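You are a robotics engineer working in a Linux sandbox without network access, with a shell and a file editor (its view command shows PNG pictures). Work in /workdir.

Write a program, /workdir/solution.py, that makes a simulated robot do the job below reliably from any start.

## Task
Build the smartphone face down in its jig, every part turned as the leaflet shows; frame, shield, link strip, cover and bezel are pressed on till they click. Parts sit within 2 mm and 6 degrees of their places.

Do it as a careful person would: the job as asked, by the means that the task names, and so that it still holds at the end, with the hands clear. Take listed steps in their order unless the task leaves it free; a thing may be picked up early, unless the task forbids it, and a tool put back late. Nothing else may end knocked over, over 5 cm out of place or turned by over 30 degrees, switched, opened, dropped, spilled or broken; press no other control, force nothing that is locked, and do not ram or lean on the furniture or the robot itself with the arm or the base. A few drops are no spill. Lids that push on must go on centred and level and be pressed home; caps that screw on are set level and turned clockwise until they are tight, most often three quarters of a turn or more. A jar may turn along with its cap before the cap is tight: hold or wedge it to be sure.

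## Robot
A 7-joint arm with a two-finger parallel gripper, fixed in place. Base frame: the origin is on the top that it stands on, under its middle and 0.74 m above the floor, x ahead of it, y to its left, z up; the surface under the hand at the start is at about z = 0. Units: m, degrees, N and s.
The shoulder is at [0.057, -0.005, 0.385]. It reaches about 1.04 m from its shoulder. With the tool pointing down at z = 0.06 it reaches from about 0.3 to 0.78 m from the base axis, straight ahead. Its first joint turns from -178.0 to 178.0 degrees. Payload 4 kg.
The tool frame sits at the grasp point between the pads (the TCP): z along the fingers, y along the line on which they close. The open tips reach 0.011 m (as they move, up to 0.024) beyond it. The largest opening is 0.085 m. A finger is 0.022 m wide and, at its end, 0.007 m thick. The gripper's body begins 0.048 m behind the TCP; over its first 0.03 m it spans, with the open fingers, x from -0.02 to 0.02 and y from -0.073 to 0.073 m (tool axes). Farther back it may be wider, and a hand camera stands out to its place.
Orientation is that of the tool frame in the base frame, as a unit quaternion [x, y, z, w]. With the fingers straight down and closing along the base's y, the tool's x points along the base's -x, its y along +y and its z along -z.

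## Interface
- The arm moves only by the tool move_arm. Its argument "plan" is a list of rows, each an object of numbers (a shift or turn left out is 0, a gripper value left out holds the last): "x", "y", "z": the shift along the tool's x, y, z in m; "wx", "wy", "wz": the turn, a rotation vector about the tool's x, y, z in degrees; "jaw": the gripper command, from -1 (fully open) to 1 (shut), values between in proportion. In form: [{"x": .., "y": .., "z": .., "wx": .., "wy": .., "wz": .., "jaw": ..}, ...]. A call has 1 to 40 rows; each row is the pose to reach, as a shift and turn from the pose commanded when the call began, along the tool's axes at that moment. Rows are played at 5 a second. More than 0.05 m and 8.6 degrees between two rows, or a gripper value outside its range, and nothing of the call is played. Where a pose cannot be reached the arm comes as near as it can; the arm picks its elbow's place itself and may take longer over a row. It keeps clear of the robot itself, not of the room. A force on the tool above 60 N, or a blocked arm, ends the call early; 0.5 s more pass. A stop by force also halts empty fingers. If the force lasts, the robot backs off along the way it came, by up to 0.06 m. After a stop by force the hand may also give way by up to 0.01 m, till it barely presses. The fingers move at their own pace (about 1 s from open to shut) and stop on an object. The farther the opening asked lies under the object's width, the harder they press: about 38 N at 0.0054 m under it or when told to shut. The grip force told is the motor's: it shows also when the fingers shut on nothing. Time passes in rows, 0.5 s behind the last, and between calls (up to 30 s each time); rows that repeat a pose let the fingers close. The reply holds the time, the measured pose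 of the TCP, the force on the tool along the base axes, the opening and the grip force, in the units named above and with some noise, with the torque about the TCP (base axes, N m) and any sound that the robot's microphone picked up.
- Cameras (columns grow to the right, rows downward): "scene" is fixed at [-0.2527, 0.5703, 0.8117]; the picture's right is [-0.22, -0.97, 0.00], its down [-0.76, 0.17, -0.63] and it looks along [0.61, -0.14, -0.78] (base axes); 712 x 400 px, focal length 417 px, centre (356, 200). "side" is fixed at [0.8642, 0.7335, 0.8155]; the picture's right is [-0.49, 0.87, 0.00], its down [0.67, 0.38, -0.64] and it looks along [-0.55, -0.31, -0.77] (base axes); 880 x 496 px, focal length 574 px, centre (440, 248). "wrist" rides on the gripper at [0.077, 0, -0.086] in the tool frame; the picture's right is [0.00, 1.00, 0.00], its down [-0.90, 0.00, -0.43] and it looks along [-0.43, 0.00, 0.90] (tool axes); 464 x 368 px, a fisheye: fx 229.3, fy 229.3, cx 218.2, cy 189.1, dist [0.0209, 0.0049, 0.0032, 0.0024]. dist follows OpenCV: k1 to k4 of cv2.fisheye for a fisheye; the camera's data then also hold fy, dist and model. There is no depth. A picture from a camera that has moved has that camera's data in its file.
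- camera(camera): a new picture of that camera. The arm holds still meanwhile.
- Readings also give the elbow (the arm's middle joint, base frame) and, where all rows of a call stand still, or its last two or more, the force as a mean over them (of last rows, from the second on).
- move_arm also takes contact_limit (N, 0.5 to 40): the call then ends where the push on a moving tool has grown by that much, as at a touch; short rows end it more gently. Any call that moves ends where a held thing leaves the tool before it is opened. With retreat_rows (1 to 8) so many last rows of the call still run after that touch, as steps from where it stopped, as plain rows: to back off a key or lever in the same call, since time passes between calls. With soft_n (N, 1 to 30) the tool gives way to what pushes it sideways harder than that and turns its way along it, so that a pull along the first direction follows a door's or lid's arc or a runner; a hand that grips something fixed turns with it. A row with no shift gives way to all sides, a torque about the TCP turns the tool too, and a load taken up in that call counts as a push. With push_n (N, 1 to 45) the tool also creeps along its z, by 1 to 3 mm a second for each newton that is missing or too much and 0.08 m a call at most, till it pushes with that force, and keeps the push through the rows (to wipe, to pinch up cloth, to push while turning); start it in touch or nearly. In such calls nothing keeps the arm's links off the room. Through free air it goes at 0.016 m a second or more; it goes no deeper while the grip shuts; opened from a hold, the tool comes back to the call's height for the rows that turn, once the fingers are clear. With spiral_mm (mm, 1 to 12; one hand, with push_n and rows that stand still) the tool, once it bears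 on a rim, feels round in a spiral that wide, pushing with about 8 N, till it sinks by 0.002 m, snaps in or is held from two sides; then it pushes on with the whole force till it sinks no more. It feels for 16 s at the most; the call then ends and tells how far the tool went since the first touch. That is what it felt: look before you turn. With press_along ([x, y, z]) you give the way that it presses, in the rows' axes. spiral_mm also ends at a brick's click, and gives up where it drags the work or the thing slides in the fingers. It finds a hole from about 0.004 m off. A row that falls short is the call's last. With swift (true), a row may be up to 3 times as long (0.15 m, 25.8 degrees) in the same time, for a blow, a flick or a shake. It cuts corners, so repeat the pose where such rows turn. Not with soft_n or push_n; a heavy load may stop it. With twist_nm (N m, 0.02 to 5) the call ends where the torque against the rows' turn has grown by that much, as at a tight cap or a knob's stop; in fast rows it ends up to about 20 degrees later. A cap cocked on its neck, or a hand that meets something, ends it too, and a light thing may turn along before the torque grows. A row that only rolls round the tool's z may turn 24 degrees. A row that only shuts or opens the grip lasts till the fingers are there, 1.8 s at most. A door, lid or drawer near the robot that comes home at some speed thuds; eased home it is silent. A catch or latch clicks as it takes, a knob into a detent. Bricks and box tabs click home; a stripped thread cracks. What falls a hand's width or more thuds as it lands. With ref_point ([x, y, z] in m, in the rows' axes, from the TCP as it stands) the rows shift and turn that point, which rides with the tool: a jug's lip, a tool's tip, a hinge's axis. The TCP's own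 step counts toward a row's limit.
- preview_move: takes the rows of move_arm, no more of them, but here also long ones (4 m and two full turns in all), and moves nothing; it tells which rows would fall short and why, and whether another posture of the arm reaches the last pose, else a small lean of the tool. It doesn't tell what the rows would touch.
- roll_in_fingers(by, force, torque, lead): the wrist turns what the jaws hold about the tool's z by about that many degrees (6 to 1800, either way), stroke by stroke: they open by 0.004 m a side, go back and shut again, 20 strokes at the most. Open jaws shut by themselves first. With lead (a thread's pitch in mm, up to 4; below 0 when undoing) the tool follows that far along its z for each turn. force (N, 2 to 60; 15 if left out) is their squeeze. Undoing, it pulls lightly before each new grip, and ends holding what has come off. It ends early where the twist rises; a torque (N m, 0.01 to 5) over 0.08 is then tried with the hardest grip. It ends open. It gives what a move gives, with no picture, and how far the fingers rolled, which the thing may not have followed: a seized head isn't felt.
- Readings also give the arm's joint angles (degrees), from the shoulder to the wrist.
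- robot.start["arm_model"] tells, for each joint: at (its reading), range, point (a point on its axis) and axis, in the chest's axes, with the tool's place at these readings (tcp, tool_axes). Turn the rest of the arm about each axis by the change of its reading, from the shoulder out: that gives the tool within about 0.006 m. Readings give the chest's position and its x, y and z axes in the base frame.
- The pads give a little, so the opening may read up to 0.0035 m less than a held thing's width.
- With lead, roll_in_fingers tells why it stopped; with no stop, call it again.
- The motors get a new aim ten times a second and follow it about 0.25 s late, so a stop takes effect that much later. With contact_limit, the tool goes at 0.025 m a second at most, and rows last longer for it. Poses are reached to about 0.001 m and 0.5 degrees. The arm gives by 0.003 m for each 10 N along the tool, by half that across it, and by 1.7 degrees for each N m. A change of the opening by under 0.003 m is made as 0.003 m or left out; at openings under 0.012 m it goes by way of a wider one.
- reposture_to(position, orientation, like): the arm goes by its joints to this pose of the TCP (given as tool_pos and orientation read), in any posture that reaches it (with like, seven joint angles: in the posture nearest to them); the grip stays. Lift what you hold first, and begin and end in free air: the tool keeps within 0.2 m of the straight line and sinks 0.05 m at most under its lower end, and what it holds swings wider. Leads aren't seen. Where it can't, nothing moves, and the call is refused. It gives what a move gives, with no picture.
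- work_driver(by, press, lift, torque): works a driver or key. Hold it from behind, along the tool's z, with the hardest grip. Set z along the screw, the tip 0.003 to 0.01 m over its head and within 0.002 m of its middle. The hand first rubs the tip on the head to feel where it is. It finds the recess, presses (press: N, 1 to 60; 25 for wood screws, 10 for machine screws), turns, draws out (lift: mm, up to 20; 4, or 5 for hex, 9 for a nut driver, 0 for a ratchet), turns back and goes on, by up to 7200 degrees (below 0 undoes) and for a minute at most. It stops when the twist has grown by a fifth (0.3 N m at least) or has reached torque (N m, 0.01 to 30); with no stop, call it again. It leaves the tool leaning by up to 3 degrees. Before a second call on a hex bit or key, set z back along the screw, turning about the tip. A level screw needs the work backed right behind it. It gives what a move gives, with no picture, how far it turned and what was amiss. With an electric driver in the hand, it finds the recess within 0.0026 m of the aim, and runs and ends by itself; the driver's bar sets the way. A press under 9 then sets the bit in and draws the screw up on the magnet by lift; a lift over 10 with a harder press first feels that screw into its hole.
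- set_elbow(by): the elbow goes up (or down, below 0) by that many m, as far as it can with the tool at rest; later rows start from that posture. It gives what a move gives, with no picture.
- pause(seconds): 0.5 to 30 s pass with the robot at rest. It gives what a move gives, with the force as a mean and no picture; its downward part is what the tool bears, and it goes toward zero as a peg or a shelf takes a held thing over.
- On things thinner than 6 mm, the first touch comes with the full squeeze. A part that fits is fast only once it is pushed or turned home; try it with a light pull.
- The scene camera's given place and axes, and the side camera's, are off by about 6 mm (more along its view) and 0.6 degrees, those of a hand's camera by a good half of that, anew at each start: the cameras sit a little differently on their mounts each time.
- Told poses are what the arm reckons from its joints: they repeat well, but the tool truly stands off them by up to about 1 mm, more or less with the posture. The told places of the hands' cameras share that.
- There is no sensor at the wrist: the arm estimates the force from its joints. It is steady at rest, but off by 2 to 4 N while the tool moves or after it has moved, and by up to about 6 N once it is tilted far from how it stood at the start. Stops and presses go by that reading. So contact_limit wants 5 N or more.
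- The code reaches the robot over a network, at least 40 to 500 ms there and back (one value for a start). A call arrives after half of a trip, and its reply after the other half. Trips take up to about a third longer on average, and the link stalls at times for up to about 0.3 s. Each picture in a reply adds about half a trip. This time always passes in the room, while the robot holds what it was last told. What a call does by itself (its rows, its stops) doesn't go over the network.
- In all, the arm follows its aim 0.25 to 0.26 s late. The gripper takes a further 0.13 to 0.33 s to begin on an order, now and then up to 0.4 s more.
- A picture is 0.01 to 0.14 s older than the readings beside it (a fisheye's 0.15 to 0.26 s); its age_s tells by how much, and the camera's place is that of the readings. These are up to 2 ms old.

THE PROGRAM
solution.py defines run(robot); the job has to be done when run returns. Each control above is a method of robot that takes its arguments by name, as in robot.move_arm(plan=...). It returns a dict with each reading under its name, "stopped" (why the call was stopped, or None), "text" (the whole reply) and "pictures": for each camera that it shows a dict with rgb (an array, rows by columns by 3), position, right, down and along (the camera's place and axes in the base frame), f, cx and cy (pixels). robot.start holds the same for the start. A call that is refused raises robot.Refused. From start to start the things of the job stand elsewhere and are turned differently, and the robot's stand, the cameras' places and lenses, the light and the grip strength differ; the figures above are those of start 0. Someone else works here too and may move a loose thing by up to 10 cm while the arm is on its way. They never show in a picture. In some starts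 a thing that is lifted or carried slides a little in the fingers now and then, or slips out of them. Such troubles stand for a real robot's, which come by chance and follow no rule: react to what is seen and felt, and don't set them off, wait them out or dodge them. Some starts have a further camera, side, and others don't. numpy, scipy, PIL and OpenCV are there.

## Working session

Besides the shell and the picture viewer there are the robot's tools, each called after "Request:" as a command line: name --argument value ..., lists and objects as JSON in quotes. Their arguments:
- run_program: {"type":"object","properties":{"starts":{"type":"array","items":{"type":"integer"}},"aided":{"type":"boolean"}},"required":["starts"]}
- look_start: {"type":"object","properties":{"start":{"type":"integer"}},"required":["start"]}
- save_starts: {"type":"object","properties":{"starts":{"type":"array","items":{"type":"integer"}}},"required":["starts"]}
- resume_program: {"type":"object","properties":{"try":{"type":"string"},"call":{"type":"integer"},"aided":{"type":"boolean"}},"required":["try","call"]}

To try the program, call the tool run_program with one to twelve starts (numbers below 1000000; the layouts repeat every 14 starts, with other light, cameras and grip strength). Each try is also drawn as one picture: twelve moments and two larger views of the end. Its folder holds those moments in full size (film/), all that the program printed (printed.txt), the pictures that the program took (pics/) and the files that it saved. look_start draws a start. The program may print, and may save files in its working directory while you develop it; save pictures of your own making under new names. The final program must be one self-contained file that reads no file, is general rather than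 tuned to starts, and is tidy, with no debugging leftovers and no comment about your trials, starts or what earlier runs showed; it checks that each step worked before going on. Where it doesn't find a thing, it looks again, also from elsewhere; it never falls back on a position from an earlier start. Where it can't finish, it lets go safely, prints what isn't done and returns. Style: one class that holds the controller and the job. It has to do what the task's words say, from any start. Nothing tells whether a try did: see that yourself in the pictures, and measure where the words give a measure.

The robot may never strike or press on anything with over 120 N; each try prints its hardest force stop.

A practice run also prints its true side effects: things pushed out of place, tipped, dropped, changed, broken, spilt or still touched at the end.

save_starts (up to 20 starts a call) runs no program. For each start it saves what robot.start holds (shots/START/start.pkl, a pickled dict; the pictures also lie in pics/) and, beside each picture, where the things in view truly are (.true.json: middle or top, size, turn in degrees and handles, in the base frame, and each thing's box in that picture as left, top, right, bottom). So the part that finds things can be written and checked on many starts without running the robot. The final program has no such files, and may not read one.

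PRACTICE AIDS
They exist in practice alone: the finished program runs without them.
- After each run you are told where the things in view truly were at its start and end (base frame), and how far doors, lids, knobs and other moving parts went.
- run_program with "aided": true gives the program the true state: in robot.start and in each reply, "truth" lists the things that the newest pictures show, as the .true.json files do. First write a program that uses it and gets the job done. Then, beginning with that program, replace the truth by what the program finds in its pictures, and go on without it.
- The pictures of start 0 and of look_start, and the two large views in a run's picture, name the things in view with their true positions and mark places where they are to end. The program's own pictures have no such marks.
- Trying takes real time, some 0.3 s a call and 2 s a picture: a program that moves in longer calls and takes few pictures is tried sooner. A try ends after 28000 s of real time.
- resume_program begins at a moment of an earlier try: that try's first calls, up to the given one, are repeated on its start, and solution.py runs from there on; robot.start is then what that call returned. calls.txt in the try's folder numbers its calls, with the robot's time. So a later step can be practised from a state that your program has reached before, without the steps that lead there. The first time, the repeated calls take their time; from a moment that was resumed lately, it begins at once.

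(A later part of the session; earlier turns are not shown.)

Request:
run_program --starts '[114,118,126,127,128,129,130,131,133,135,136,137]' --aided true

```text
start 114: the program ran to its end; ended at 1633 s after 1133 calls; force stops 1, the hardest at 60 N; side effects: none; picture: runs/042_start114/film.png
truly, at the start (base frame, m): display panel middle [0.704, -0.203, 0.013], turned 104.0 degrees; black loudspeaker middle [0.408, 0.052, 0.014], turned 140.0 degrees; blue charging board middle [0.366, 0.086, 0.013], turned 140.0 degrees; vibration motor middle [0.408, 0.131, 0.014], turned 140.0 degrees; green main board middle [0.364, 0.007, 0.014], turned 140.0 degrees; white earpiece middle [0.523, 0.037, 0.014], turned 140.0 degrees; gold camera middle [0.484, 0.069, 0.014], turned 140.0 degrees; silver camera middle [0.447, 0.099, 0.015], turned 140.0 degrees; flat phone battery middle [0.438, 0.217, 0.002], turned -156.0 degrees; phone frame middle [0.822, -0.282, 0.015], turned 149.0 degrees; copper shield middle [0.427, -0.025, 0.012], turned -165.0 degrees; orange link strip middle [0.334, 0.148, 0.012], turned 140.0 degrees; teal phone cover middle [0.855, -0.34, 0.009], turned 149.0 degrees; camera bezel middle [0.47, 0.018, 0.013], turned 140.0 degrees; smartphone leaflet middle [0.333, -0.254, 0.133], turned 133.0 degrees; phone jig middle [0.562, -0.131, 0.013], turned 135.0 degrees
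truly, at the end (base frame, m): display panel middle [0.563, -0.131, 0.022], turned 135.0 degrees; black loudspeaker middle [0.612, -0.107, 0.028], turned 135.0 degrees; blue charging board middle [0.598, -0.093, 0.028], turned 135.0 degrees; vibration motor middle [0.585, -0.08, 0.028], turned 135.0 degrees; green main board middle [0.542, -0.151, 0.029], turned 135.0 degrees; white earpiece middle [0.537, -0.179, 0.028], turned 135.0 degrees; gold camera middle [0.524, -0.165, 0.029], turned 135.0 degrees; silver camera middle [0.513, -0.154, 0.029], turned 135.0 degrees; flat phone battery middle [0.573, -0.121, 0.028], turned 135.0 degrees; phone frame middle [0.563, -0.131, 0.025], turned 135.0 degrees; copper shield middle [0.553, -0.162, 0.032], turned 136.0 degrees; orange link strip middle [0.571, -0.121, 0.031], turned 135.0 degrees; teal phone cover middle [0.563, -0.131, 0.031], turned 135.0 degrees; camera bezel middle [0.519, -0.16, 0.037], turned 135.0 degrees; phone jig middle [0.562, -0.131, 0.013], turned 135.0 degrees; smartphone leaflet middle [0.333, -0.254, 0.133], turned 133.0 degrees
looking for the shield
solution.py:1621: UserWarning: Gimbal lock detected. Setting third angle to zero since it is not possible to uniquely determine all angles.
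  views = self.locate(other)
the silver camera slipped out of the fingers; trying again
the phone is built

start 118: the program ran to its end; ended at 1140 s after 881 calls; force stops 1, the hardest at 60 N; side effects: none; picture: runs/042_start118/film.png
truly, at the start (base frame, m): display panel middle [0.451, 0.46, 0.008], turned 61.0 degrees; black loudspeaker middle [0.151, 0.326, 0.014], turned 178.0 degrees; blue charging board middle [0.097, 0.327, 0.013], turned 178.0 degrees; vibration motor middle [0.103, 0.389, 0.014], turned 178.0 degrees; green main board middle [0.144, 0.264, 0.014], turned 178.0 degrees; white earpiece middle [0.251, 0.385, 0.014], turned 178.0 degrees; gold camera middle [0.201, 0.386, 0.014], turned 178.0 degrees; silver camera middle [0.153, 0.388, 0.015], turned 178.0 degrees; flat phone battery middle [0.347, 0.451, 0.002], turned 58.0 degrees; phone frame middle [0.599, 0.303, 0.013], turned 90.0 degrees; copper shield middle [0.203, 0.269, 0.009], turned 140.0 degrees; orange link strip middle [0.034, 0.357, 0.012], turned 178.0 degrees; teal phone cover middle [0.726, 0.336, 0.009], turned -178.0 degrees; camera bezel middle [0.221, 0.337, 0.013], turned 178.0 degrees; phone jig middle [0.39, 0.305, 0.013], turned 180.0 degrees; blue parts tray middle [0.141, 0.326, 0.007], turned 178.0 degrees
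truly, at the end (base frame, m): display panel middle [0.39, 0.305, 0.022], turned -180.0 degrees; black loudspeaker middle [0.409, 0.356, 0.028], turned 180.0 degrees; blue charging board middle [0.39, 0.357, 0.028], turned 180.0 degrees; vibration motor middle [0.371, 0.357, 0.028], turned 180.0 degrees; green main board middle [0.39, 0.276, 0.029], turned -180.0 degrees; white earpiece middle [0.406, 0.253, 0.028], turned -180.0 degrees; gold camera middle [0.388, 0.253, 0.029], turned 180.0 degrees; silver camera middle [0.371, 0.253, 0.029], turned -180.0 degrees; flat phone battery middle [0.391, 0.319, 0.028], turned -180.0 degrees; phone frame middle [0.39, 0.305, 0.025], turned -180.0 degrees; copper shield middle [0.406, 0.276, 0.032], turned 179.0 degrees; orange link strip middle [0.389, 0.318, 0.031], turned -180.0 degrees; teal phone cover middle [0.39, 0.305, 0.031], turned -180.0 degrees; camera bezel middle [0.38, 0.253, 0.037], turned 180.0 degrees; phone jig middle [0.39, 0.305, 0.013], turned -180.0 degrees; blue parts tray middle [0.634, 0.332, 0.006], turned -178.0 degrees
looking for the loudspeaker
the phone is built

start 126: the program ran to its end; ended at 1368 s after 978 calls; force stops 1, the hardest at 60 N; side effects: none; picture: runs/042_start126/film.png
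truly, at the start (base frame, m): display panel middle [0.196, 0.511, 0.007], turned -97.0 degrees; black loudspeaker middle [0.11, 0.375, 0.014], turned 180.0 degrees; blue charging board middle [0.056, 0.375, 0.013], turned 180.0 degrees; vibration motor middle [0.06, 0.437, 0.014], turned 180.0 degrees; green main board middle [0.105, 0.313, 0.014], turned 180.0 degrees; white earpiece middle [0.208, 0.437, 0.014], turned 180.0 degrees; gold camera middle [0.158, 0.437, 0.014], turned 180.0 degrees; silver camera middle [0.11, 0.437, 0.015], turned 180.0 degrees; flat phone battery middle [0.395, 0.505, 0.002], turned -87.0 degrees; phone frame middle [0.586, 0.417, 0.014], turned 108.0 degrees; copper shield middle [0.032, 0.313, 0.012], turned 180.0 degrees; orange link strip middle [-0.008, 0.403, 0.012], turned 180.0 degrees; teal phone cover middle [0.668, 0.354, 0.009], turned -176.0 degrees; camera bezel middle [0.18, 0.389, 0.013], turned 180.0 degrees; smartphone leaflet middle [0.384, 0.065, 0.133], turned -166.0 degrees; blue parts tray middle [0.576, 0.348, 0.006], turned -176.0 degrees
truly, at the end (base frame, m): display panel middle [0.34, 0.355, 0.022], turned 180.0 degrees; vibration motor middle [0.32, 0.407, 0.028], turned 180.0 degrees; white earpiece middle [0.356, 0.303, 0.028], turned -180.0 degrees; gold camera middle [0.337, 0.303, 0.029], turned -180.0 degrees; silver camera middle [0.321, 0.304, 0.029], turned -180.0 degrees; flat phone battery middle [0.34, 0.369, 0.028], turned 180.0 degrees; phone frame middle [0.34, 0.355, 0.025], turned 180.0 degrees; teal phone cover middle [0.34, 0.355, 0.031], turned 180.0 degrees; camera bezel middle [0.329, 0.303, 0.037], turned 179.0 degrees; phone jig middle [0.34, 0.355, 0.013], turned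 -180.0 degrees; smartphone leaflet middle [0.384, 0.065, 0.133], turned -166.0 degrees; blue parts tray middle [0.576, 0.348, 0.006], turned -176.0 degrees; blue parts tray middle [0.1, 0.375, 0.007], turned -180.0 degrees
the display slipped out of the fingers; trying again
looking for the bezel
the phone is built

start 127: the program ran to its end; ended at 1631 s after 1292 calls; force stops 0; side effects: none; picture: runs/042_start127/film.png
truly, at the start (base frame, m): display panel middle [0.569, 0.312, 0.013], turned 28.0 degrees; black loudspeaker middle [0.21, 0.325, 0.014], turned -180.0 degrees; blue charging board middle [0.156, 0.325, 0.013], turned -180.0 degrees; vibration motor middle [0.16, 0.387, 0.014], turned -180.0 degrees; green main board middle [0.205, 0.263, 0.014], turned -180.0 degrees; white earpiece middle [0.308, 0.387, 0.014], turned -180.0 degrees; gold camera middle [0.258, 0.387, 0.014], turned -180.0 degrees; silver camera middle [0.21, 0.387, 0.015], turned -180.0 degrees; flat phone battery middle [0.116, 0.445, 0.01], turned -111.0 degrees; phone frame middle [0.754, 0.4, 0.016], turned -25.0 degrees; copper shield middle [0.132, 0.263, 0.012], turned -180.0 degrees; orange link strip middle [0.092, 0.353, 0.012], turned -180.0 degrees; teal phone cover middle [0.779, 0.384, 0.009], turned -177.0 degrees; camera bezel middle [0.28, 0.339, 0.013], turned -180.0 degrees; blue parts tray middle [0.2, 0.325, 0.007], turned -180.0 degrees; phone jig middle [0.44, 0.305, 0.013], turned 180.0 degrees
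truly, at the end (base frame, m): display panel middle [0.44, 0.305, 0.022], turned -180.0 degrees; black loudspeaker middle [0.459, 0.356, 0.028], turned 180.0 degrees; blue charging board middle [0.44, 0.356, 0.028], turned 180.0 degrees; vibration motor middle [0.421, 0.356, 0.028], turned -180.0 degrees; green main board middle [0.44, 0.313, 0.034], turned -164.0 degrees; white earpiece middle [0.456, 0.253, 0.028], turned 179.0 degrees; gold camera middle [0.437, 0.253, 0.029], turned -180.0 degrees; silver camera middle [0.421, 0.253, 0.029], turned -180.0 degrees; flat phone battery middle [0.44, 0.318, 0.028], turned 180.0 degrees; phone frame middle [0.44, 0.305, 0.026], turned 180.0 degrees; copper shield middle [0.455, 0.317, 0.032], turned -165.0 degrees; orange link strip middle [0.437, 0.351, 0.031], turned -178.0 degrees; teal phone cover middle [0.744, 0.364, 0.009], turned -177.0 degrees; camera bezel middle [0.279, 0.339, 0.013], turned -180.0 degrees; phone jig middle [0.44, 0.305, 0.013], turned 180.0 degrees; blue parts tray middle [0.199, 0.325, 0.007], turned -180.0 degrees
the frame slipped out of the fingers; trying again
the fingers missed the battery; trying again
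the fingers missed the battery; trying again
the fingers missed the battery; trying again
the fingers missed the shield; trying again
looking for the link strip
looking for the link strip
the fingers missed the link strip; trying again
looking for the link strip
the link strip is nowhere to be seen; not done: link strip, cover, bezel

start 128: the program ran to its end; ended at 1709 s after 1048 calls; force stops 2, the hardest at 60 N; side effects: none; picture: runs/042_start128/film.png
truly, at the start (base frame, m): display panel middle [0.704, -0.203, 0.013], turned 104.0 degrees; black loudspeaker middle [0.408, 0.052, 0.014], turned 140.0 degrees; blue charging board middle [0.366, 0.086, 0.013], turned 140.0 degrees; vibration motor middle [0.408, 0.131, 0.014], turned 140.0 degrees; green main board middle [0.364, 0.007, 0.014], turned 140.0 degrees; white earpiece middle [0.523, 0.037, 0.014], turned 140.0 degrees; gold camera middle [0.484, 0.069, 0.014], turned 140.0 degrees; silver camera middle [0.447, 0.099, 0.015], turned 140.0 degrees; flat phone battery middle [0.438, 0.217, 0.002], turned -156.0 degrees; phone frame middle [0.822, -0.282, 0.015], turned 149.0 degrees; copper shield middle [0.427, -0.025, 0.012], turned -165.0 degrees; orange link strip middle [0.334, 0.148, 0.012], turned 140.0 degrees; teal phone cover middle [0.855, -0.34, 0.009], turned 149.0 degrees; camera bezel middle [0.47, 0.018, 0.013], turned 140.0 degrees; blue parts tray middle [0.4, 0.058, 0.007], turned 140.0 degrees; phone jig middle [0.562, -0.131, 0.013], turned 135.0 degrees
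truly, at the end (base frame, m): display panel middle [0.562, -0.131, 0.022], turned 135.0 degrees; black loudspeaker middle [0.612, -0.108, 0.028], turned 135.0 degrees; blue charging board middle [0.597, -0.094, 0.028], turned 135.0 degrees; vibration motor middle [0.584, -0.081, 0.028], turned 134.0 degrees; green main board middle [0.541, -0.152, 0.029], turned 135.0 degrees; white earpiece middle [0.536, -0.179, 0.028], turned 135.0 degrees; gold camera middle [0.523, -0.165, 0.029], turned 135.0 degrees; silver camera middle [0.512, -0.154, 0.029], turned 135.0 degrees; flat phone battery middle [0.572, -0.121, 0.028], turned 135.0 degrees; phone frame middle [0.562, -0.131, 0.025], turned 135.0 degrees; copper shield middle [0.552, -0.163, 0.032], turned 135.0 degrees; orange link strip middle [0.571, -0.121, 0.031], turned 134.0 degrees; teal phone cover middle [0.562, -0.131, 0.031], turned 135.0 degrees; camera bezel middle [0.518, -0.16, 0.037], turned 134.0 degrees; phone jig middle [0.562, -0.131, 0.013], turned 135.0 degrees; smartphone leaflet middle [0.333, -0.254, 0.133], turned 133.0 degrees
the fingers missed the frame; trying again
the phone is built

start 129: the program ran to its end; ended at 1279 s after 911 calls; force stops 0; side effects: none; picture: runs/042_start129/film.png
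truly, at the start (base frame, m): display panel middle [0.68, -0.176, 0.013], turned -79.0 degrees; black loudspeaker middle [0.343, 0.046, 0.014], turned 135.0 degrees; blue charging board middle [0.305, 0.084, 0.013], turned 135.0 degrees; vibration motor middle [0.351, 0.125, 0.014], turned 135.0 degrees; green main board middle [0.296, 0.006, 0.014], turned 135.0 degrees; white earpiece middle [0.456, 0.021, 0.014], turned 135.0 degrees; gold camera middle [0.421, 0.056, 0.014], turned 135.0 degrees; silver camera middle [0.387, 0.09, 0.015], turned 135.0 degrees; flat phone battery middle [0.558, 0.059, 0.002], turned 177.0 degrees; phone frame middle [0.762, -0.3, 0.016], turned 130.0 degrees; copper shield middle [0.345, -0.033, 0.01], turned -148.0 degrees; orange link strip middle [0.279, 0.149, 0.012], turned 135.0 degrees; teal phone cover middle [0.775, -0.335, 0.009], turned 148.0 degrees; camera bezel middle [0.402, 0.007, 0.013], turned 135.0 degrees; phone jig middle [0.491, -0.131, 0.013], turned 135.0 degrees; blue parts tray middle [0.697, -0.287, 0.006], turned 148.0 degrees
truly, at the end (base frame, m): display panel middle [0.491, -0.131, 0.022], turned 135.0 degrees; black loudspeaker middle [0.541, -0.107, 0.028], turned 135.0 degrees; blue charging board middle [0.527, -0.093, 0.028], turned 135.0 degrees; vibration motor middle [0.514, -0.08, 0.028], turned 135.0 degrees; green main board middle [0.47, -0.151, 0.029], turned 135.0 degrees; white earpiece middle [0.465, -0.178, 0.028], turned 135.0 degrees; gold camera middle [0.452, -0.165, 0.029], turned 135.0 degrees; silver camera middle [0.441, -0.154, 0.029], turned 135.0 degrees; flat phone battery middle [0.501, -0.121, 0.028], turned 135.0 degrees; phone frame middle [0.491, -0.13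, 0.025], turned 135.0 degrees; copper shield middle [0.481, -0.162, 0.032], turned 135.0 degrees; orange link strip middle [0.5, -0.12, 0.031], turned 134.0 degrees; teal phone cover middle [0.491, -0.13, 0.031], turned 135.0 degrees; camera bezel middle [0.447, -0.16, 0.037], turned 135.0 degrees; phone jig middle [0.492, -0.131, 0.013], turned 135.0 degrees; blue parts tray middle [0.697, -0.287, 0.006], turned 148.0 degrees
the phone is built

start 130: the program ran to its end; ended at 1336 s after 943 calls; force stops 0; side effects: none; picture: runs/042_start130/film.png
truly, at the start (base frame, m): display panel middle [0.765, -0.184, 0.009], turned -54.0 degrees; black loudspeaker middle [0.414, 0.046, 0.014], turned 135.0 degrees; blue charging board middle [0.375, 0.084, 0.013], turned 135.0 degrees; vibration motor middle [0.422, 0.125, 0.014], turned 135.0 degrees; green main board middle [0.366, 0.006, 0.014], turned 135.0 degrees; white earpiece middle [0.527, 0.021, 0.014], turned 135.0 degrees; gold camera middle [0.491, 0.056, 0.014], turned 135.0 degrees; silver camera middle [0.457, 0.09, 0.015], turned 135.0 degrees; flat phone battery middle [0.579, 0.072, 0.008], turned -175.0 degrees; phone frame middle [0.726, -0.366, 0.013], turned 101.0 degrees; copper shield middle [0.315, 0.057, 0.012], turned 135.0 degrees; orange link strip middle [0.35, 0.149, 0.012], turned 135.0 degrees; teal phone cover middle [0.809, -0.419, 0.009], turned 134.0 degrees; camera bezel middle [0.473, 0.007, 0.013], turned 135.0 degrees; smartphone leaflet middle [0.332, -0.275, 0.133], turned 143.0 degrees; phone jig middle [0.562, -0.131, 0.013], turned 135.0 degrees
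truly, at the end (base frame, m): display panel middle [0.563, -0.131, 0.022], turned 135.0 degrees; black loudspeaker middle [0.612, -0.108, 0.028], turned 135.0 degrees; blue charging board middle [0.598, -0.093, 0.028], turned 135.0 degrees; vibration motor middle [0.585, -0.08, 0.028], turned 135.0 degrees; green main board middle [0.542, -0.151, 0.029], turned 135.0 degrees; white earpiece middle [0.537, -0.179, 0.028], turned 135.0 degrees; gold camera middle [0.524, -0.165, 0.029], turned 135.0 degrees; silver camera middle [0.513, -0.154, 0.029], turned 135.0 degrees; flat phone battery middle [0.572, -0.121, 0.028], turned 135.0 degrees; phone frame middle [0.563, -0.131, 0.025], turned 135.0 degrees; copper shield middle [0.553, -0.162, 0.032], turned 135.0 degrees; orange link strip middle [0.571, -0.121, 0.032], turned 136.0 degrees; teal phone cover middle [0.563, -0.131, 0.031], turned 135.0 degrees; camera bezel middle [0.519, -0.16, 0.037], turned 135.0 degrees; phone jig middle [0.562, -0.131, 0.013], turned 135.0 degrees; smartphone leaflet middle [0.332, -0.275, 0.133], turned 143.0 degrees
the cover slipped out of the fingers; trying again
the phone is built

start 131: the program ran to its end; ended at 2292 s after 1456 calls; force stops 1, the hardest at 60 N; side effects: none; picture: runs/042_start131/film.png
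truly, at the start (base frame, m): display panel middle [0.869, -0.302, 0.015], turned -179.0 degrees; black loudspeaker middle [0.412, 0.051, 0.014], turned 137.0 degrees; blue charging board middle [0.372, 0.088, 0.013], turned 137.0 degrees; vibration motor middle [0.417, 0.131, 0.014], turned 137.0 degrees; green main board middle [0.366, 0.009, 0.014], turned 137.0 degrees; white earpiece middle [0.526, 0.03, 0.014], turned 137.0 degrees; gold camera middle [0.489, 0.064, 0.014], turned 137.0 degrees; silver camera middle [0.454, 0.097, 0.015], turned 137.0 degrees; flat phone battery middle [0.395, 0.232, 0.01], turned -79.0 degrees; phone frame middle [0.728, -0.204, 0.013], turned -57.0 degrees; copper shield middle [0.312, 0.059, 0.012], turned 137.0 degrees; orange link strip middle [0.344, 0.152, 0.012], turned 137.0 degrees; teal phone cover middle [0.853, -0.3, 0.009], turned 156.0 degrees; camera bezel middle [0.473, 0.014, 0.013], turned 137.0 degrees; blue parts tray middle [0.405, 0.058, 0.007], turned 137.0 degrees
truly, at the end (base frame, m): display panel middle [0.562, -0.13, 0.022], turned 135.0 degrees; black loudspeaker middle [0.611, -0.107, 0.028], turned 134.0 degrees; blue charging board middle [0.598, -0.093, 0.028], turned 135.0 degrees; vibration motor middle [0.584, -0.08, 0.028], turned 135.0 degrees; green main board middle [0.541, -0.151, 0.029], turned 135.0 degrees; white earpiece middle [0.536, -0.178, 0.028], turned 135.0 degrees; gold camera middle [0.523, -0.165, 0.029], turned 135.0 degrees; silver camera middle [0.512, -0.154, 0.029], turned 135.0 degrees; flat phone battery middle [0.572, -0.121, 0.028], turned 135.0 degrees; phone frame middle [0.562, -0.13, 0.026], turned 135.0 degrees; copper shield middle [0.552, -0.162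, 0.032], turned 135.0 degrees; orange link strip middle [0.57, -0.12, 0.032], turned 135.0 degrees; teal phone cover middle [0.806, -0.258, 0.009], turned 152.0 degrees; camera bezel middle [0.473, 0.014, 0.013], turned 137.0 degrees; blue parts tray middle [0.744, -0.258, 0.006], turned 152.0 degrees; phone jig middle [0.562, -0.131, 0.013], turned 135.0 degrees
the battery slipped out of the fingers; trying again
the fingers missed the link strip; trying again
the cover could not be put in its place; not done: cover, bezel

start 133: the program ran to its end; ended at 1352 s after 1151 calls; force stops 0; side effects: none; picture: runs/042_start133/film.png
truly, at the start (base frame, m): display panel middle [0.582, 0.227, 0.013], turned 97.0 degrees; black loudspeaker middle [0.16, 0.325, 0.014], turned 180.0 degrees; blue charging board middle [0.106, 0.325, 0.013], turned 180.0 degrees; vibration motor middle [0.11, 0.387, 0.014], turned 180.0 degrees; green main board middle [0.155, 0.263, 0.014], turned 180.0 degrees; white earpiece middle [0.258, 0.387, 0.014], turned 180.0 degrees; gold camera middle [0.208, 0.387, 0.014], turned 180.0 degrees; silver camera middle [0.16, 0.387, 0.015], turned 180.0 degrees; flat phone battery middle [-0.017, 0.316, 0.01], turned 154.0 degrees; phone frame middle [0.669, 0.373, 0.014], turned -56.0 degrees; copper shield middle [0.082, 0.263, 0.012], turned 180.0 degrees; orange link strip middle [0.042, 0.353, 0.012], turned 180.0 degrees; teal phone cover middle [0.762, 0.343, 0.009], turned -172.0 degrees; camera bezel middle [0.23, 0.339, 0.013], turned 180.0 degrees; blue parts tray middle [0.15, 0.325, 0.007], turned 180.0 degrees; phone jig middle [0.39, 0.305, 0.013], turned 180.0 degrees
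truly, at the end (base frame, m): display panel middle [0.39, 0.305, 0.022], turned 180.0 degrees; black loudspeaker middle [0.409, 0.356, 0.028], turned -180.0 degrees; blue charging board middle [0.389, 0.356, 0.028], turned 180.0 degrees; vibration motor middle [0.37, 0.356, 0.028], turned 179.0 degrees; green main board middle [0.39, 0.275, 0.029], turned -180.0 degrees; white earpiece middle [0.406, 0.253, 0.028], turned 180.0 degrees; gold camera middle [0.387, 0.253, 0.029], turned 179.0 degrees; silver camera middle [0.371, 0.253, 0.029], turned -179.0 degrees; flat phone battery middle [0.39, 0.319, 0.028], turned 180.0 degrees; phone frame middle [0.39, 0.305, 0.025], turned 180.0 degrees; copper shield middle [0.405, 0.275, 0.032], turned -180.0 degrees; orange link strip middle [0.389, 0.318, 0.031], turned 180.0 degrees; teal phone cover middle [0.39, 0.305, 0.031], turned 180.0 degrees; camera bezel middle [0.38, 0.253, 0.037], turned -180.0 degrees; phone jig middle [0.39, 0.305, 0.013], turned -180.0 degrees; smartphone leaflet middle [0.423, 0.016, 0.133], turned 174.0 degrees
looking for the silver camera
looking for the silver camera
the shield is no longer where it was; trying again
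the shield is no longer where it was; trying again
the phone is built

start 135: the program ran to its end; ended at 2605 s after 1707 calls; force stops 0; side effects: none; picture: runs/042_start135/film.png
truly, at the start (base frame, m): display panel middle [0.756, -0.29, 0.013], turned 27.0 degrees; black loudspeaker middle [0.272, 0.117, 0.014], turned 135.0 degrees; blue charging board middle [0.234, 0.155, 0.013], turned 135.0 degrees; vibration motor middle [0.281, 0.196, 0.014], turned 135.0 degrees; green main board middle [0.225, 0.076, 0.014], turned 135.0 degrees; white earpiece middle [0.385, 0.091, 0.014], turned 135.0 degrees; gold camera middle [0.35, 0.127, 0.014], turned 135.0 degrees; silver camera middle [0.316, 0.161, 0.015], turned 135.0 degrees; flat phone battery middle [0.445, 0.138, 0.002], turned 139.0 degrees; phone frame middle [0.553, -0.247, 0.013], turned -122.0 degrees; copper shield middle [0.286, 0.046, 0.01], turned 119.0 degrees; orange link strip middle [0.209, 0.22, 0.012], turned 135.0 degrees; teal phone cover middle [0.696, -0.282, 0.009], turned 140.0 degrees; camera bezel middle [0.332, 0.077, 0.013], turned 135.0 degrees; smartphone leaflet middle [0.272, -0.27, 0.133], turned 127.0 degrees; blue parts tray middle [0.625, -0.223, 0.006], turned 140.0 degrees
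truly, at the end (base frame, m): display panel middle [0.421, -0.06, 0.022], turned 135.0 degrees; black loudspeaker middle [0.47, -0.037, 0.028], turned 135.0 degrees; blue charging board middle [0.457, -0.023, 0.028], turned 135.0 degrees; vibration motor middle [0.443, -0.01, 0.028], turned 135.0 degrees; green main board middle [0.4, -0.081, 0.029], turned 135.0 degrees; white earpiece middle [0.395, -0.108, 0.028], turned 135.0 degrees; gold camera middle [0.382, -0.095, 0.029], turned 135.0 degrees; silver camera middle [0.371, -0.084, 0.029], turned 135.0 degrees; flat phone battery middle [0.431, -0.051, 0.028], turned 135.0 degrees; phone frame middle [0.421, -0.06, 0.025], turned 135.0 degrees; copper shield middle [0.411, -0.092, 0.032], turned 134.0 degrees; orange link strip middle [0.429, -0.05, 0.032], turned 133.0 degrees; teal phone cover middle [0.421, -0.06, 0.031], turned 135.0 degrees; camera bezel middle [0.377, -0.09, 0.037], turned 135.0 degrees; phone jig middle [0.421, -0.06, 0.013], turned 135.0 degrees; smartphone leaflet middle [0.272, -0.27, 0.133], turned 127.0 degrees
looking for the shield
solution.py:1621: UserWarning: Gimbal lock detected. Setting third angle to zero since it is not possible to uniquely determine all angles.
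  views = self.locate(other)
the shield is no longer where it was; trying again
looking for the shield
the shield is no longer where it was; trying again
looking for the shield
the shield is no longer where it was; trying again
looking for the shield
the shield is no longer where it was; trying again
the main board slipped out of the fingers; trying again
looking for the charging board
looking for the bezel
the phone is built

start 136: the program ran to its end; ended at 1316 s after 1041 calls; force stops 0; side effects: none; picture: runs/042_start136/film.png
truly, at the start (base frame, m): display panel middle [0.639, -0.136, 0.013], turned 143.0 degrees; black loudspeaker middle [0.344, 0.13, 0.014], turned 134.0 degrees; blue charging board middle [0.306, 0.169, 0.013], turned 134.0 degrees; vibration motor middle [0.354, 0.209, 0.014], turned 134.0 degrees; green main board middle [0.295, 0.091, 0.014], turned 134.0 degrees; white earpiece middle [0.456, 0.102, 0.014], turned 134.0 degrees; gold camera middle [0.422, 0.138, 0.014], turned 134.0 degrees; silver camera middle [0.388, 0.173, 0.015], turned 134.0 degrees; flat phone battery middle [0.431, 0.043, 0.011], turned 23.0 degrees; phone frame middle [0.736, -0.198, 0.015], turned -114.0 degrees; copper shield middle [0.245, 0.143, 0.012], turned 134.0 degrees; orange link strip middle [0.282, 0.234, 0.012], turned 134.0 degrees; teal phone cover middle [0.787, -0.246, 0.009], turned 143.0 degrees; camera bezel middle [0.402, 0.089, 0.013], turned 134.0 degrees; phone jig middle [0.491, -0.06, 0.013], turned 135.0 degrees; blue parts tray middle [0.713, -0.191, 0.006], turned 143.0 degrees
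truly, at the end (base frame, m): display panel middle [0.492, -0.06, 0.022], turned 135.0 degrees; black loudspeaker middle [0.542, -0.037, 0.028], turned 135.0 degrees; blue charging board middle [0.528, -0.023, 0.028], turned 134.0 degrees; vibration motor middle [0.514, -0.01, 0.028], turned 135.0 degrees; green main board middle [0.471, -0.08, 0.029], turned 135.0 degrees; white earpiece middle [0.467, -0.108, 0.028], turned 135.0 degrees; gold camera middle [0.453, -0.095, 0.029], turned 135.0 degrees; silver camera middle [0.442, -0.083, 0.029], turned 135.0 degrees; flat phone battery middle [0.502, -0.05, 0.028], turned 135.0 degrees; phone frame middle [0.492, -0.06, 0.025], turned 135.0 degrees; copper shield middle [0.482, -0.091, 0.032], turned 134.0 degrees; orange link strip middle [0.501, -0.05, 0.032], turned 136.0 degrees; teal phone cover middle [0.492, -0.06, 0.031], turned 135.0 degrees; camera bezel middle [0.448, -0.089, 0.037], turned 135.0 degrees; phone jig middle [0.491, -0.06, 0.013], turned 135.0 degrees; smartphone leaflet middle [0.293, -0.248, 0.133], turned 125.0 degrees
the fingers missed the battery; trying again
the fingers missed the link strip; trying again
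looking for the charging board
looking for the loudspeaker
the phone is built

start 137: the program ran to its end; ended at 1203 s after 948 calls; force stops 1, the hardest at 60 N; side effects: none; picture: runs/042_start137/film.png
truly, at the start (base frame, m): display panel middle [0.556, -0.193, 0.013], turned -11.0 degrees; black loudspeaker middle [0.336, 0.137, 0.014], turned 131.0 degrees; blue charging board middle [0.301, 0.177, 0.013], turned 131.0 degrees; vibration motor middle [0.35, 0.215, 0.014], turned 131.0 degrees; green main board middle [0.286, 0.1, 0.014], turned 131.0 degrees; white earpiece middle [0.447, 0.103, 0.014], turned 131.0 degrees; gold camera middle [0.414, 0.141, 0.014], turned 131.0 degrees; silver camera middle [0.383, 0.177, 0.015], turned 131.0 degrees; flat phone battery middle [0.596, -0.094, 0.013], turned 124.0 degrees; phone frame middle [0.723, -0.198, 0.015], turned -45.0 degrees; copper shield middle [0.392, 0.123, 0.009], turned 34.0 degrees; orange link strip middle [0.28, 0.244, 0.012], turned 131.0 degrees; teal phone cover middle [0.782, -0.229, 0.009], turned 148.0 degrees; camera bezel middle [0.4, 0.1, 0.013], turned 128.0 degrees; phone jig middle [0.491, -0.06, 0.013], turned 135.0 degrees; blue parts tray middle [0.704, -0.18, 0.006], turned 148.0 degrees
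truly, at the end (base frame, m): display panel middle [0.492, -0.06, 0.022], turned 135.0 degrees; black loudspeaker middle [0.542, -0.037, 0.028], turned 135.0 degrees; blue charging board middle [0.528, -0.023, 0.028], turned 135.0 degrees; vibration motor middle [0.515, -0.009, 0.028], turned 135.0 degrees; green main board middle [0.471, -0.08, 0.029], turned 135.0 degrees; white earpiece middle [0.466, -0.108, 0.028], turned 135.0 degrees; gold camera middle [0.453, -0.094, 0.029], turned 135.0 degrees; silver camera middle [0.442, -0.083, 0.029], turned 135.0 degrees; flat phone battery middle [0.502, -0.05, 0.028], turned 135.0 degrees; phone frame middle [0.492, -0.06, 0.025], turned 135.0 degrees; copper shield middle [0.482, -0.091, 0.032], turned -46.0 degrees; orange link strip middle [0.5, -0.049, 0.032], turned 135.0 degrees; teal phone cover middle [0.492, -0.06, 0.031], turned 135.0 degrees; camera bezel middle [0.448, -0.089, 0.037], turned 135.0 degrees; phone jig middle [0.492, -0.06, 0.013], turned 135.0 degrees; smartphone leaflet middle [0.315, -0.253, 0.133], turned 132.0 degrees
looking for the shield
looking for the shield
the main board slipped out of the fingers; trying again
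looking for the bezel
the phone is built
```

```bash
cd /workdir && cat lg.sh && grep -v refused runs/042_start131/log.txt | sed -n '/===== cover/,$p' | cut -c1-220 | head -120
```

```text
#!/bin/bash
# lg.sh run start : short log
d=$(ls -d runs/$(printf %03d $1)_start$2); grep -v '  fit ' $d/log.txt | sed 's/np.float64//g; s/np.int64//g; s/array//g; s/  */ /g; s/, /,/g; s/stopped in row \([0-9]*\): the force on the tool changed[^[]*/row\1 /; s/ t[0-9.]*\]/]/' | grep -v '! move_arm row[0-9]* \[\]' | cut -c1-${W:-170}
[898 t1222.3] ===== cover cpu 79
[904 t1228.8] CHECK motor 0.71 [-0.03, 0.22, 0.33] [-0.1, -0.7, -1.8]
[904 t1228.8] CHECK charging board 0.38 [-0.48, -0.03, 0.54] [0.7, 2.4, 1.1]
[904 t1228.8] CHECK loudspeaker 0.53 [0.1, 0.15, 0.34] [-0.8, 1.8, -1.1]
[904 t1228.8] CHECK silver camera 0.72 [-0.21, -0.66, 0.48] [0.3, -1.1, 1.6]
[904 t1228.8] CHECK gold camera 0.61 [0.18, -0.59, 0.44] [-0.5, -1.7, 0.1]
[904 t1228.8] CHECK earpiece 0.91 [0.16, -0.69, 0.32] [-0.2, 0.1, -0.0]
[904 t1228.8] CHECK battery 0.68 [0.24, -0.53, 0.21] [0.4, 2.2, 0.4]
[904 t1228.8] CHECK main board 0.66 [0.29, -0.44, 0.63] [0.5, -0.9, 2.4]
[904 t1228.8] INSIDE
[905 t1228.8] TRUE display tilt 0 yaw 135.0 [1.2, 0.2, 1.7]
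[905 t1228.8] TRUE loudspeaker tilt 0 yaw 134.0 [1.7, -1.0, 2.3]
[905 t1228.8] TRUE charging board tilt 0 yaw 135.0 [0.9, -0.2, 2.3]
[905 t1228.8] TRUE motor tilt 0 yaw 135.0 [1.7, -0.2, 2.3]
[905 t1228.8] TRUE main board tilt 0 yaw 135.0 [1.7, -0.9, 3.3]
[905 t1228.8] TRUE earpiece tilt 0 yaw 135.0 [2.1, -1.4, 2.3]
[905 t1228.8] TRUE gold camera tilt 0 yaw 135.0 [1.4, -1.4, 3.3]
[905 t1228.8] TRUE silver camera tilt 0 yaw 135.0 [1.0, -1.3, 3.3]
[905 t1228.8] TRUE battery tilt 0 yaw 135.0 [1.1, -0.5, 2.3]
[905 t1228.8] TRUE frame tilt 0 yaw 135.0 [1.6, 0.7, 2.7]
[905 t1228.8] TRUE shield tilt 0 yaw 135.0 [1.4, -0.4, 1.3]
[905 t1228.8] TRUE link strip tilt 0 yaw 135.0 [0.7, -0.9, 1.2]
[919 t1245.0] RATING cover 0.94 [845.52, -269.53, 3.88] [156.2, -0.0, 0.0] 
[919 t1245.0] carry cover None hardness 74.7 shove 7.2
[920 t1251.5] SLIDE cover [-52.8  18.1   0. ] 0 [844.52, -269.49, 38.9] [-173.8, 30.0, 0.0]
[923 t1259.6]   ! move_arm stopped in row 17: the force on the tool changed by as much as was asked; the commanded pose now lies on the row's line, as far along as the tool got ["stopped in row 17: the force on the tool 
[924 t1265.6] slid [0.82, 0.54, -0.8] [-0.2, 0.2, -0.3] [ 3.8 -3.3  5.1]
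[939 t1283.8] RATING cover 0.83 [816.98, -260.77, 3.96] [156.4, 0.0, 0.0] 
[939 t1283.8] carry cover None hardness 65.9 shove 5.3
[940 t1293.5] SLIDE cover [-52.8  18.2   0. ] 0 [819.9, -262.04, 38.47] [156.4, 20.0, 0.0]
[944 t1302.0]   ! move_arm stopped in row 12: the force on the tool changed by as much as was asked; the commanded pose now lies on the row's line, as far along as the tool got ["stopped in row 12: the force on the tool 
[945 t1307.8] slid [-0.15, -0.02, -0.05] [-0.0, 0.1, 0.1] [ 1.2 -1.9  1.4]
[960 t1326.7] RATING cover 0.82 [812.69, -258.85, 3.92] [156.6, 0.0, -0.0] 
[960 t1326.7] carry cover None hardness 64.6 shove 5.1
[961 t1336.3] SLIDE cover [-52.8  18.1   0. ] 0 [815.61, -260.12, 38.42] [156.6, 20.0, 0.0]
[965 t1344.6]   ! move_arm stopped in row 19: the force on the tool changed by as much as was asked; the commanded pose now lies on the row's line, as far along as the tool got ["stopped in row 19: the force on the tool 
[966 t1350.4] slid [-0.07, -0.14, 0.51] [0.1, -0.0, 0.0] [ 2.  -2.8  0.6]
[981 t1368.4] RATING cover 0.79 [812.71, -258.87, 3.97] [156.5, 0.0, 0.0] 
[981 t1368.4] carry cover None hardness 64.6 shove 5.4
[982 t1378.8] SLIDE cover [-10.7  54.8   0. ] 0 [815.63, -260.14, 38.48] [156.5, 20.0, 0.0]
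[986 t1386.0]   ! move_arm stopped in row 12: the force on the tool changed by as much as was asked; the commanded pose now lies on the row's line, as far along as the tool got ["stopped in row 12: the force on the tool 
[987 t1391.9] slid [0.95, 0.12, -1.04] [-0.3, 0.1, -0.3] [ 1.2 -3.2  2.9]
[1002 t1411.4] RATING cover 0.86 [814.71, -254.27, 3.55] [156.7, 0.0, 0.0] 
[1002 t1411.4] carry cover None hardness 64.6 shove 5.1
[1003 t1422.2] SLIDE cover [-11.   54.7   0. ] 0 [817.63, -255.52, 38.05] [156.7, 20.0, 0.0]
[1007 t1429.5]   ! move_arm stopped in row 11: the force on the tool changed by as much as was asked; the commanded pose now lies on the row's line, as far along as the tool got ["stopped in row 11: the force on the tool
[1008 t1435.3] slid [-0.67, 0.06, -0.99] [-0.1, 0.2, -0.2] [ 0.3 -3.3  3.1]
[1023 t1455.0] RATING cover 0.86 [814.78, -254.26, 3.51] [156.5, 0.0, 0.0] 
[1023 t1455.0] carry cover None hardness 64.6 shove 5.1
[1024 t1466.1] SLIDE cover [-52.9  17.8   0. ] 0 [817.69, -255.53, 38.02] [156.5, 20.0, 0.0]
[1028 t1474.5]   ! move_arm stopped in row 19: the force on the tool changed by as much as was asked; the commanded pose now lies on the row's line, as far along as the tool got ["stopped in row 19: the force on the tool
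[1029 t1480.4] slid [-0.06, 0.13, 0.62] [0.1, 0.2, -0.3] [ 0.5 -1.6  1.6]
[1044 t1499.5] RATING cover 0.83 [814.6, -254.48, 3.58] [156.6, 0.0, 0.0] 
[1044 t1499.5] carry cover None hardness 64.6 shove 5.7
[1044 t1499.5] PUSH cover [814.6, -254.48, 3.58] [156.6, 0.0, 0.0] -> [788.59, -243.11, 3.58] [153.6, 0.0, 0.0] [842.12, -308.83, 36.58] [66.7, -0.5, -24.0]
[1066 t1545.3] RATING cover 0.87 [813.06, -255.11, 3.7] [154.5, 0.0, 0.0] 
[1066 t1545.3] carry cover None hardness 63.4 shove 5.0
[1067 t1556.4] SLIDE cover [-10.9  54.7   0. ] 0 [815.93, -256.48, 38.21] [154.5, 20.0, 0.0]
[1071 t1566.3]   ! move_arm stopped in row 19: the force on the tool changed by as much as was asked; the commanded pose now lies on the row's line, as far along as the tool got ["stopped in row 19: the force on the tool
[1072 t1572.2] slid [0.73, 1.34, -1.12] [0.0, 0.2, -0.0] [ 0.3 -4.   4.2]
[1087 t1592.3] RATING cover 0.8 [812.46, -254.35, 3.91] [154.8, 0.0, 0.0] 
[1087 t1592.3] carry cover None hardness 63.3 shove 5.0
[1088 t1603.3] SLIDE cover [-52.9  17.9   0. ] 0 [815.34, -255.71, 38.41] [154.8, 20.0, 0.0]
[1092 t1612.0]   ! move_arm stopped in row 17: the force on the tool changed by as much as was asked; the commanded pose now lies on the row's line, as far along as the tool got ["stopped in row 17: the force on the tool
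[1093 t1617.9] slid [0.17, 0.18, 0.17] [-0.1, 0.1, 0.0] [ 1.4 -2.1  1.7]
[1108 t1636.5] RATING cover 0.85 [812.7, -254.43, 3.56] [154.8, -0.0, 0.0] 
[1108 t1636.5] carry cover None hardness 63.4 shove 6.1
[1109 t1648.0] SLIDE cover [-5.5 27.4  0. ] 0 [815.58, -255.78, 38.06] [154.8, 20.0, 0.0]
[1113 t1656.2]   ! move_arm stopped in row 14: the force on the tool changed by as much as was asked; the commanded pose now lies on the row's line, as far along as the tool got ["stopped in row 14: the force on the tool
[1114 t1659.9] slid [0.46, 1.68, -1.54] [-0.1, 0.1, 0.0] [ 0.1 -5.2  3.7]
[1129 t1676.3] RATING cover 0.83 [812.33, -254.57, 3.68] [154.8, 0.0, 0.0] 
[1129 t1676.3] carry cover None hardness 63.3 shove 5.7
[1129 t1676.3] PUSH cover [812.33, -254.57, 3.68] [154.8, 0.0, 0.0] -> [786.68, -242.41, 3.68] [151.9, 0.0, 0.0] [838.09, -310.03, 36.71] [65.1, -1.1, -24.0]
[1151 t1723.8] RATING cover 0.85 [811.07, -257.56, 3.79] [153.7, 0.0, 0.0] 
[1151 t1723.8] carry cover None hardness 62.8 shove 5.0
[1152 t1734.9] SLIDE cover [-52.8  18.1   0. ] 0 [813.92, -258.96, 38.3] [153.7, 20.0, 0.0]
[1156 t1745.4]   ! move_arm stopped in row 19: the force on the tool changed by as much as was asked; the commanded pose now lies on the row's line, as far along as the tool got ["stopped in row 19: the force on the tool
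[1157 t1751.2] slid [-1.52, 0.93, 0.19] [0.0, 0.1, 0.1] [ 2.7 -2.2  1.1]
[1172 t1769.7] RATING cover 0.82 [810.04, -257.36, 3.46] [153.8, -0.0, 0.0] 
[1172 t1769.7] carry cover None hardness 62.5 shove 6.6
[1173 t1781.5] SLIDE cover [-26.4   9.    0. ] 0 [812.89, -258.76, 37.97] [153.8, 20.0, 0.0]
[1177 t1789.8]   ! move_arm stopped in row 18: the force on the tool changed by as much as was asked; the commanded pose now lies on the row's line, as far along as the tool got ["stopped in row 18: the force on the tool
[1178 t1793.4] slid [0.94, -0.05, -1.04] [-0.1, -0.1, 0.2] [ 2.9 -4.1  3.1]
[1193 t1812.1] RATING cover 0.78 [809.85, -257.3, 3.82] [153.8, 0.0, 0.0] 
[1193 t1812.1] carry cover None hardness 62.5 shove 15.2
[1194 t1815.8] SLIDE cover [-52.8  18.1   0. ] 0 [812.7, -258.7, 38.32] [153.8, 20.0, 0.0]
[1198 t1823.5]   ! move_arm stopped in row 16: the force on the tool changed by as much as was asked; the commanded pose now lies on the row's line, as far along as the tool got ["stopped in row 16: the force on the tool
[1199 t1829.4] slid [-1.28, 0.13, 0.71] [-0.2, -0.1, 0.2] [ 2.2 -2.9  2.4]
[1214 t1851.6] RATING cover 0.9 [809.7, -257.66, 3.75] [153.7, 0.0, 0.0] 
[1214 t1851.6] carry cover None hardness 62.4 shove 15.1
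[1215 t1855.2] SLIDE cover [-52.8  18.1   0. ] 0 [812.82, -258.28, 38.26] [168.7, 20.0, 0.0]
[1219 t1863.2]   ! move_arm stopped in row 12: the force on the tool changed by as much as was asked; the commanded pose now lies on the row's line, as far along as the tool got ["stopped in row 12: the force on the tool
[1220 t1869.1] slid [0.63, 0.27, -0.52] [0.0, 0.2, 0.1] [ 1.7 -2.3  1.1]
[1235 t1891.6] RATING cover 0.91 [809.74, -257.79, 3.78] [153.7, 0.0, 0.0] 
[1235 t1891.6] carry cover None hardness 62.4 shove 19.1
[1236 t1895.0] SLIDE cover [-52.8  18.1   0. ] 0 [812.86, -258.41, 38.29] [168.7, 20.0, 0.0]
[1240 t1903.5]   ! move_arm stopped in row 15: the force on the tool changed by as much as was asked; the commanded pose now lies on the row's line, as far along as the tool got ["stopped in row 15: the force on the tool
[1241 t1909.4] slid [-0.37, -0.32, -0.03] [-0.4, 0.0, 0.1] [ 1.5 -3.5  1.5]
[1256 t1931.1] RATING cover 0.93 [809.71, -257.63, 3.75] [153.7, 0.0, 0.0] 
[1256 t1931.1] carry cover None hardness 62.4 shove 23.1
[1257 t1934.5] SLIDE cover [-52.8  18.1   0. ] 0 [812.83, -258.25, 38.25] [168.7, 20.0, 0.0]
[1261 t1943.8]   ! move_arm stopped in row 18: the force on the tool changed by as much as was asked; the commanded pose now lies on the row's line, as far along as the tool got ["stopped in row 18: the force on the tool
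[1262 t1949.7] slid [0.11, 0.55, 0.15] [-0.0, -0.4, -0.0] [ 1.  -2.9  1.3]
[1277 t1970.8] RATING cover 0.85 [809.55, -257.69, 3.79] [153.8, 1.8, 0.1] 
[1277 t1970.8] carry cover None hardness 59.4 shove 5.9
[1277 t1970.8] PUSH cover [809.55, -257.69, 3.79] [153.8, 1.8, 0.1] -> [784.13, -245.06, 3.68] [150.8, 1.8, 0.0] [834.2, -313.78, 37.72] [64.1, -1.4, -24.0]
[1299 t2011.9] RATING cover 0.82 [807.83, -259.86, 3.93] [152.3, 0.0, 0.0] 
[1299 t2011.9] carry cover None hardness 61.5 shove 23.2
[1300 t2015.4] SLIDE cover [-52.7  18.3   0. ] 0 [810.65, -261.34, 38.43] [152.3, 20.0, 0.0]
[1304 t2024.4]   ! move_arm stopped in row 16: the force on the tool changed by as much as was asked; the commanded pose now lies on the row's line, as far along as the tool got ["stopped in row 16: the force on the tool
[1305 t2030.2] slid [-1.49, 0.19, 0.31] [0.0, -0.0, -0.2] [ 2.1 -3.5  2.4]
[1320 t2051.6] RATING cover 0.87 [807.05, -259.94, 3.96] [152.6, 0.0, 0.0] 
[1320 t2051.6] carry cover None hardness 61.4 shove 23.0
[1321 t2055.5] SLIDE cover [-52.7  18.3   0. ] 0 [810.23, -259.8, 38.46] [-177.4, 20.0, 0.0]
[1325 t2064.5]   ! move_arm stopped in row 14: the force on the tool changed by as much as was asked; the commanded pose now lies on the row's line, as far along as the tool got ["stopped in row 14: the force on the tool
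[1326 t2070.3] slid [-0.09, -0.26, 0.5] [0.1, 0.0, -0.0] [ 0.4 -3.2  0.7]
[1341 t2089.1] RATING cover 0.93 [806.98, -260.11, 3.65] [152.5, 0.0, 0.0] 
[1341 t2089.1] carry cover None hardness 61.4 shove 14.9
[1342 t2092.7] SLIDE cover [-52.7  18.3   0. ] 0 [810.16, -259.97, 38.16] [-177.5, 20.0, 0.0]
[1346 t2100.4]   ! move_arm stopped in row 13: the force on the tool changed by as much as was asked; the commanded pose now lies on the row's line, as far along as the tool got ["stopped in row 13: the force on the tool
```

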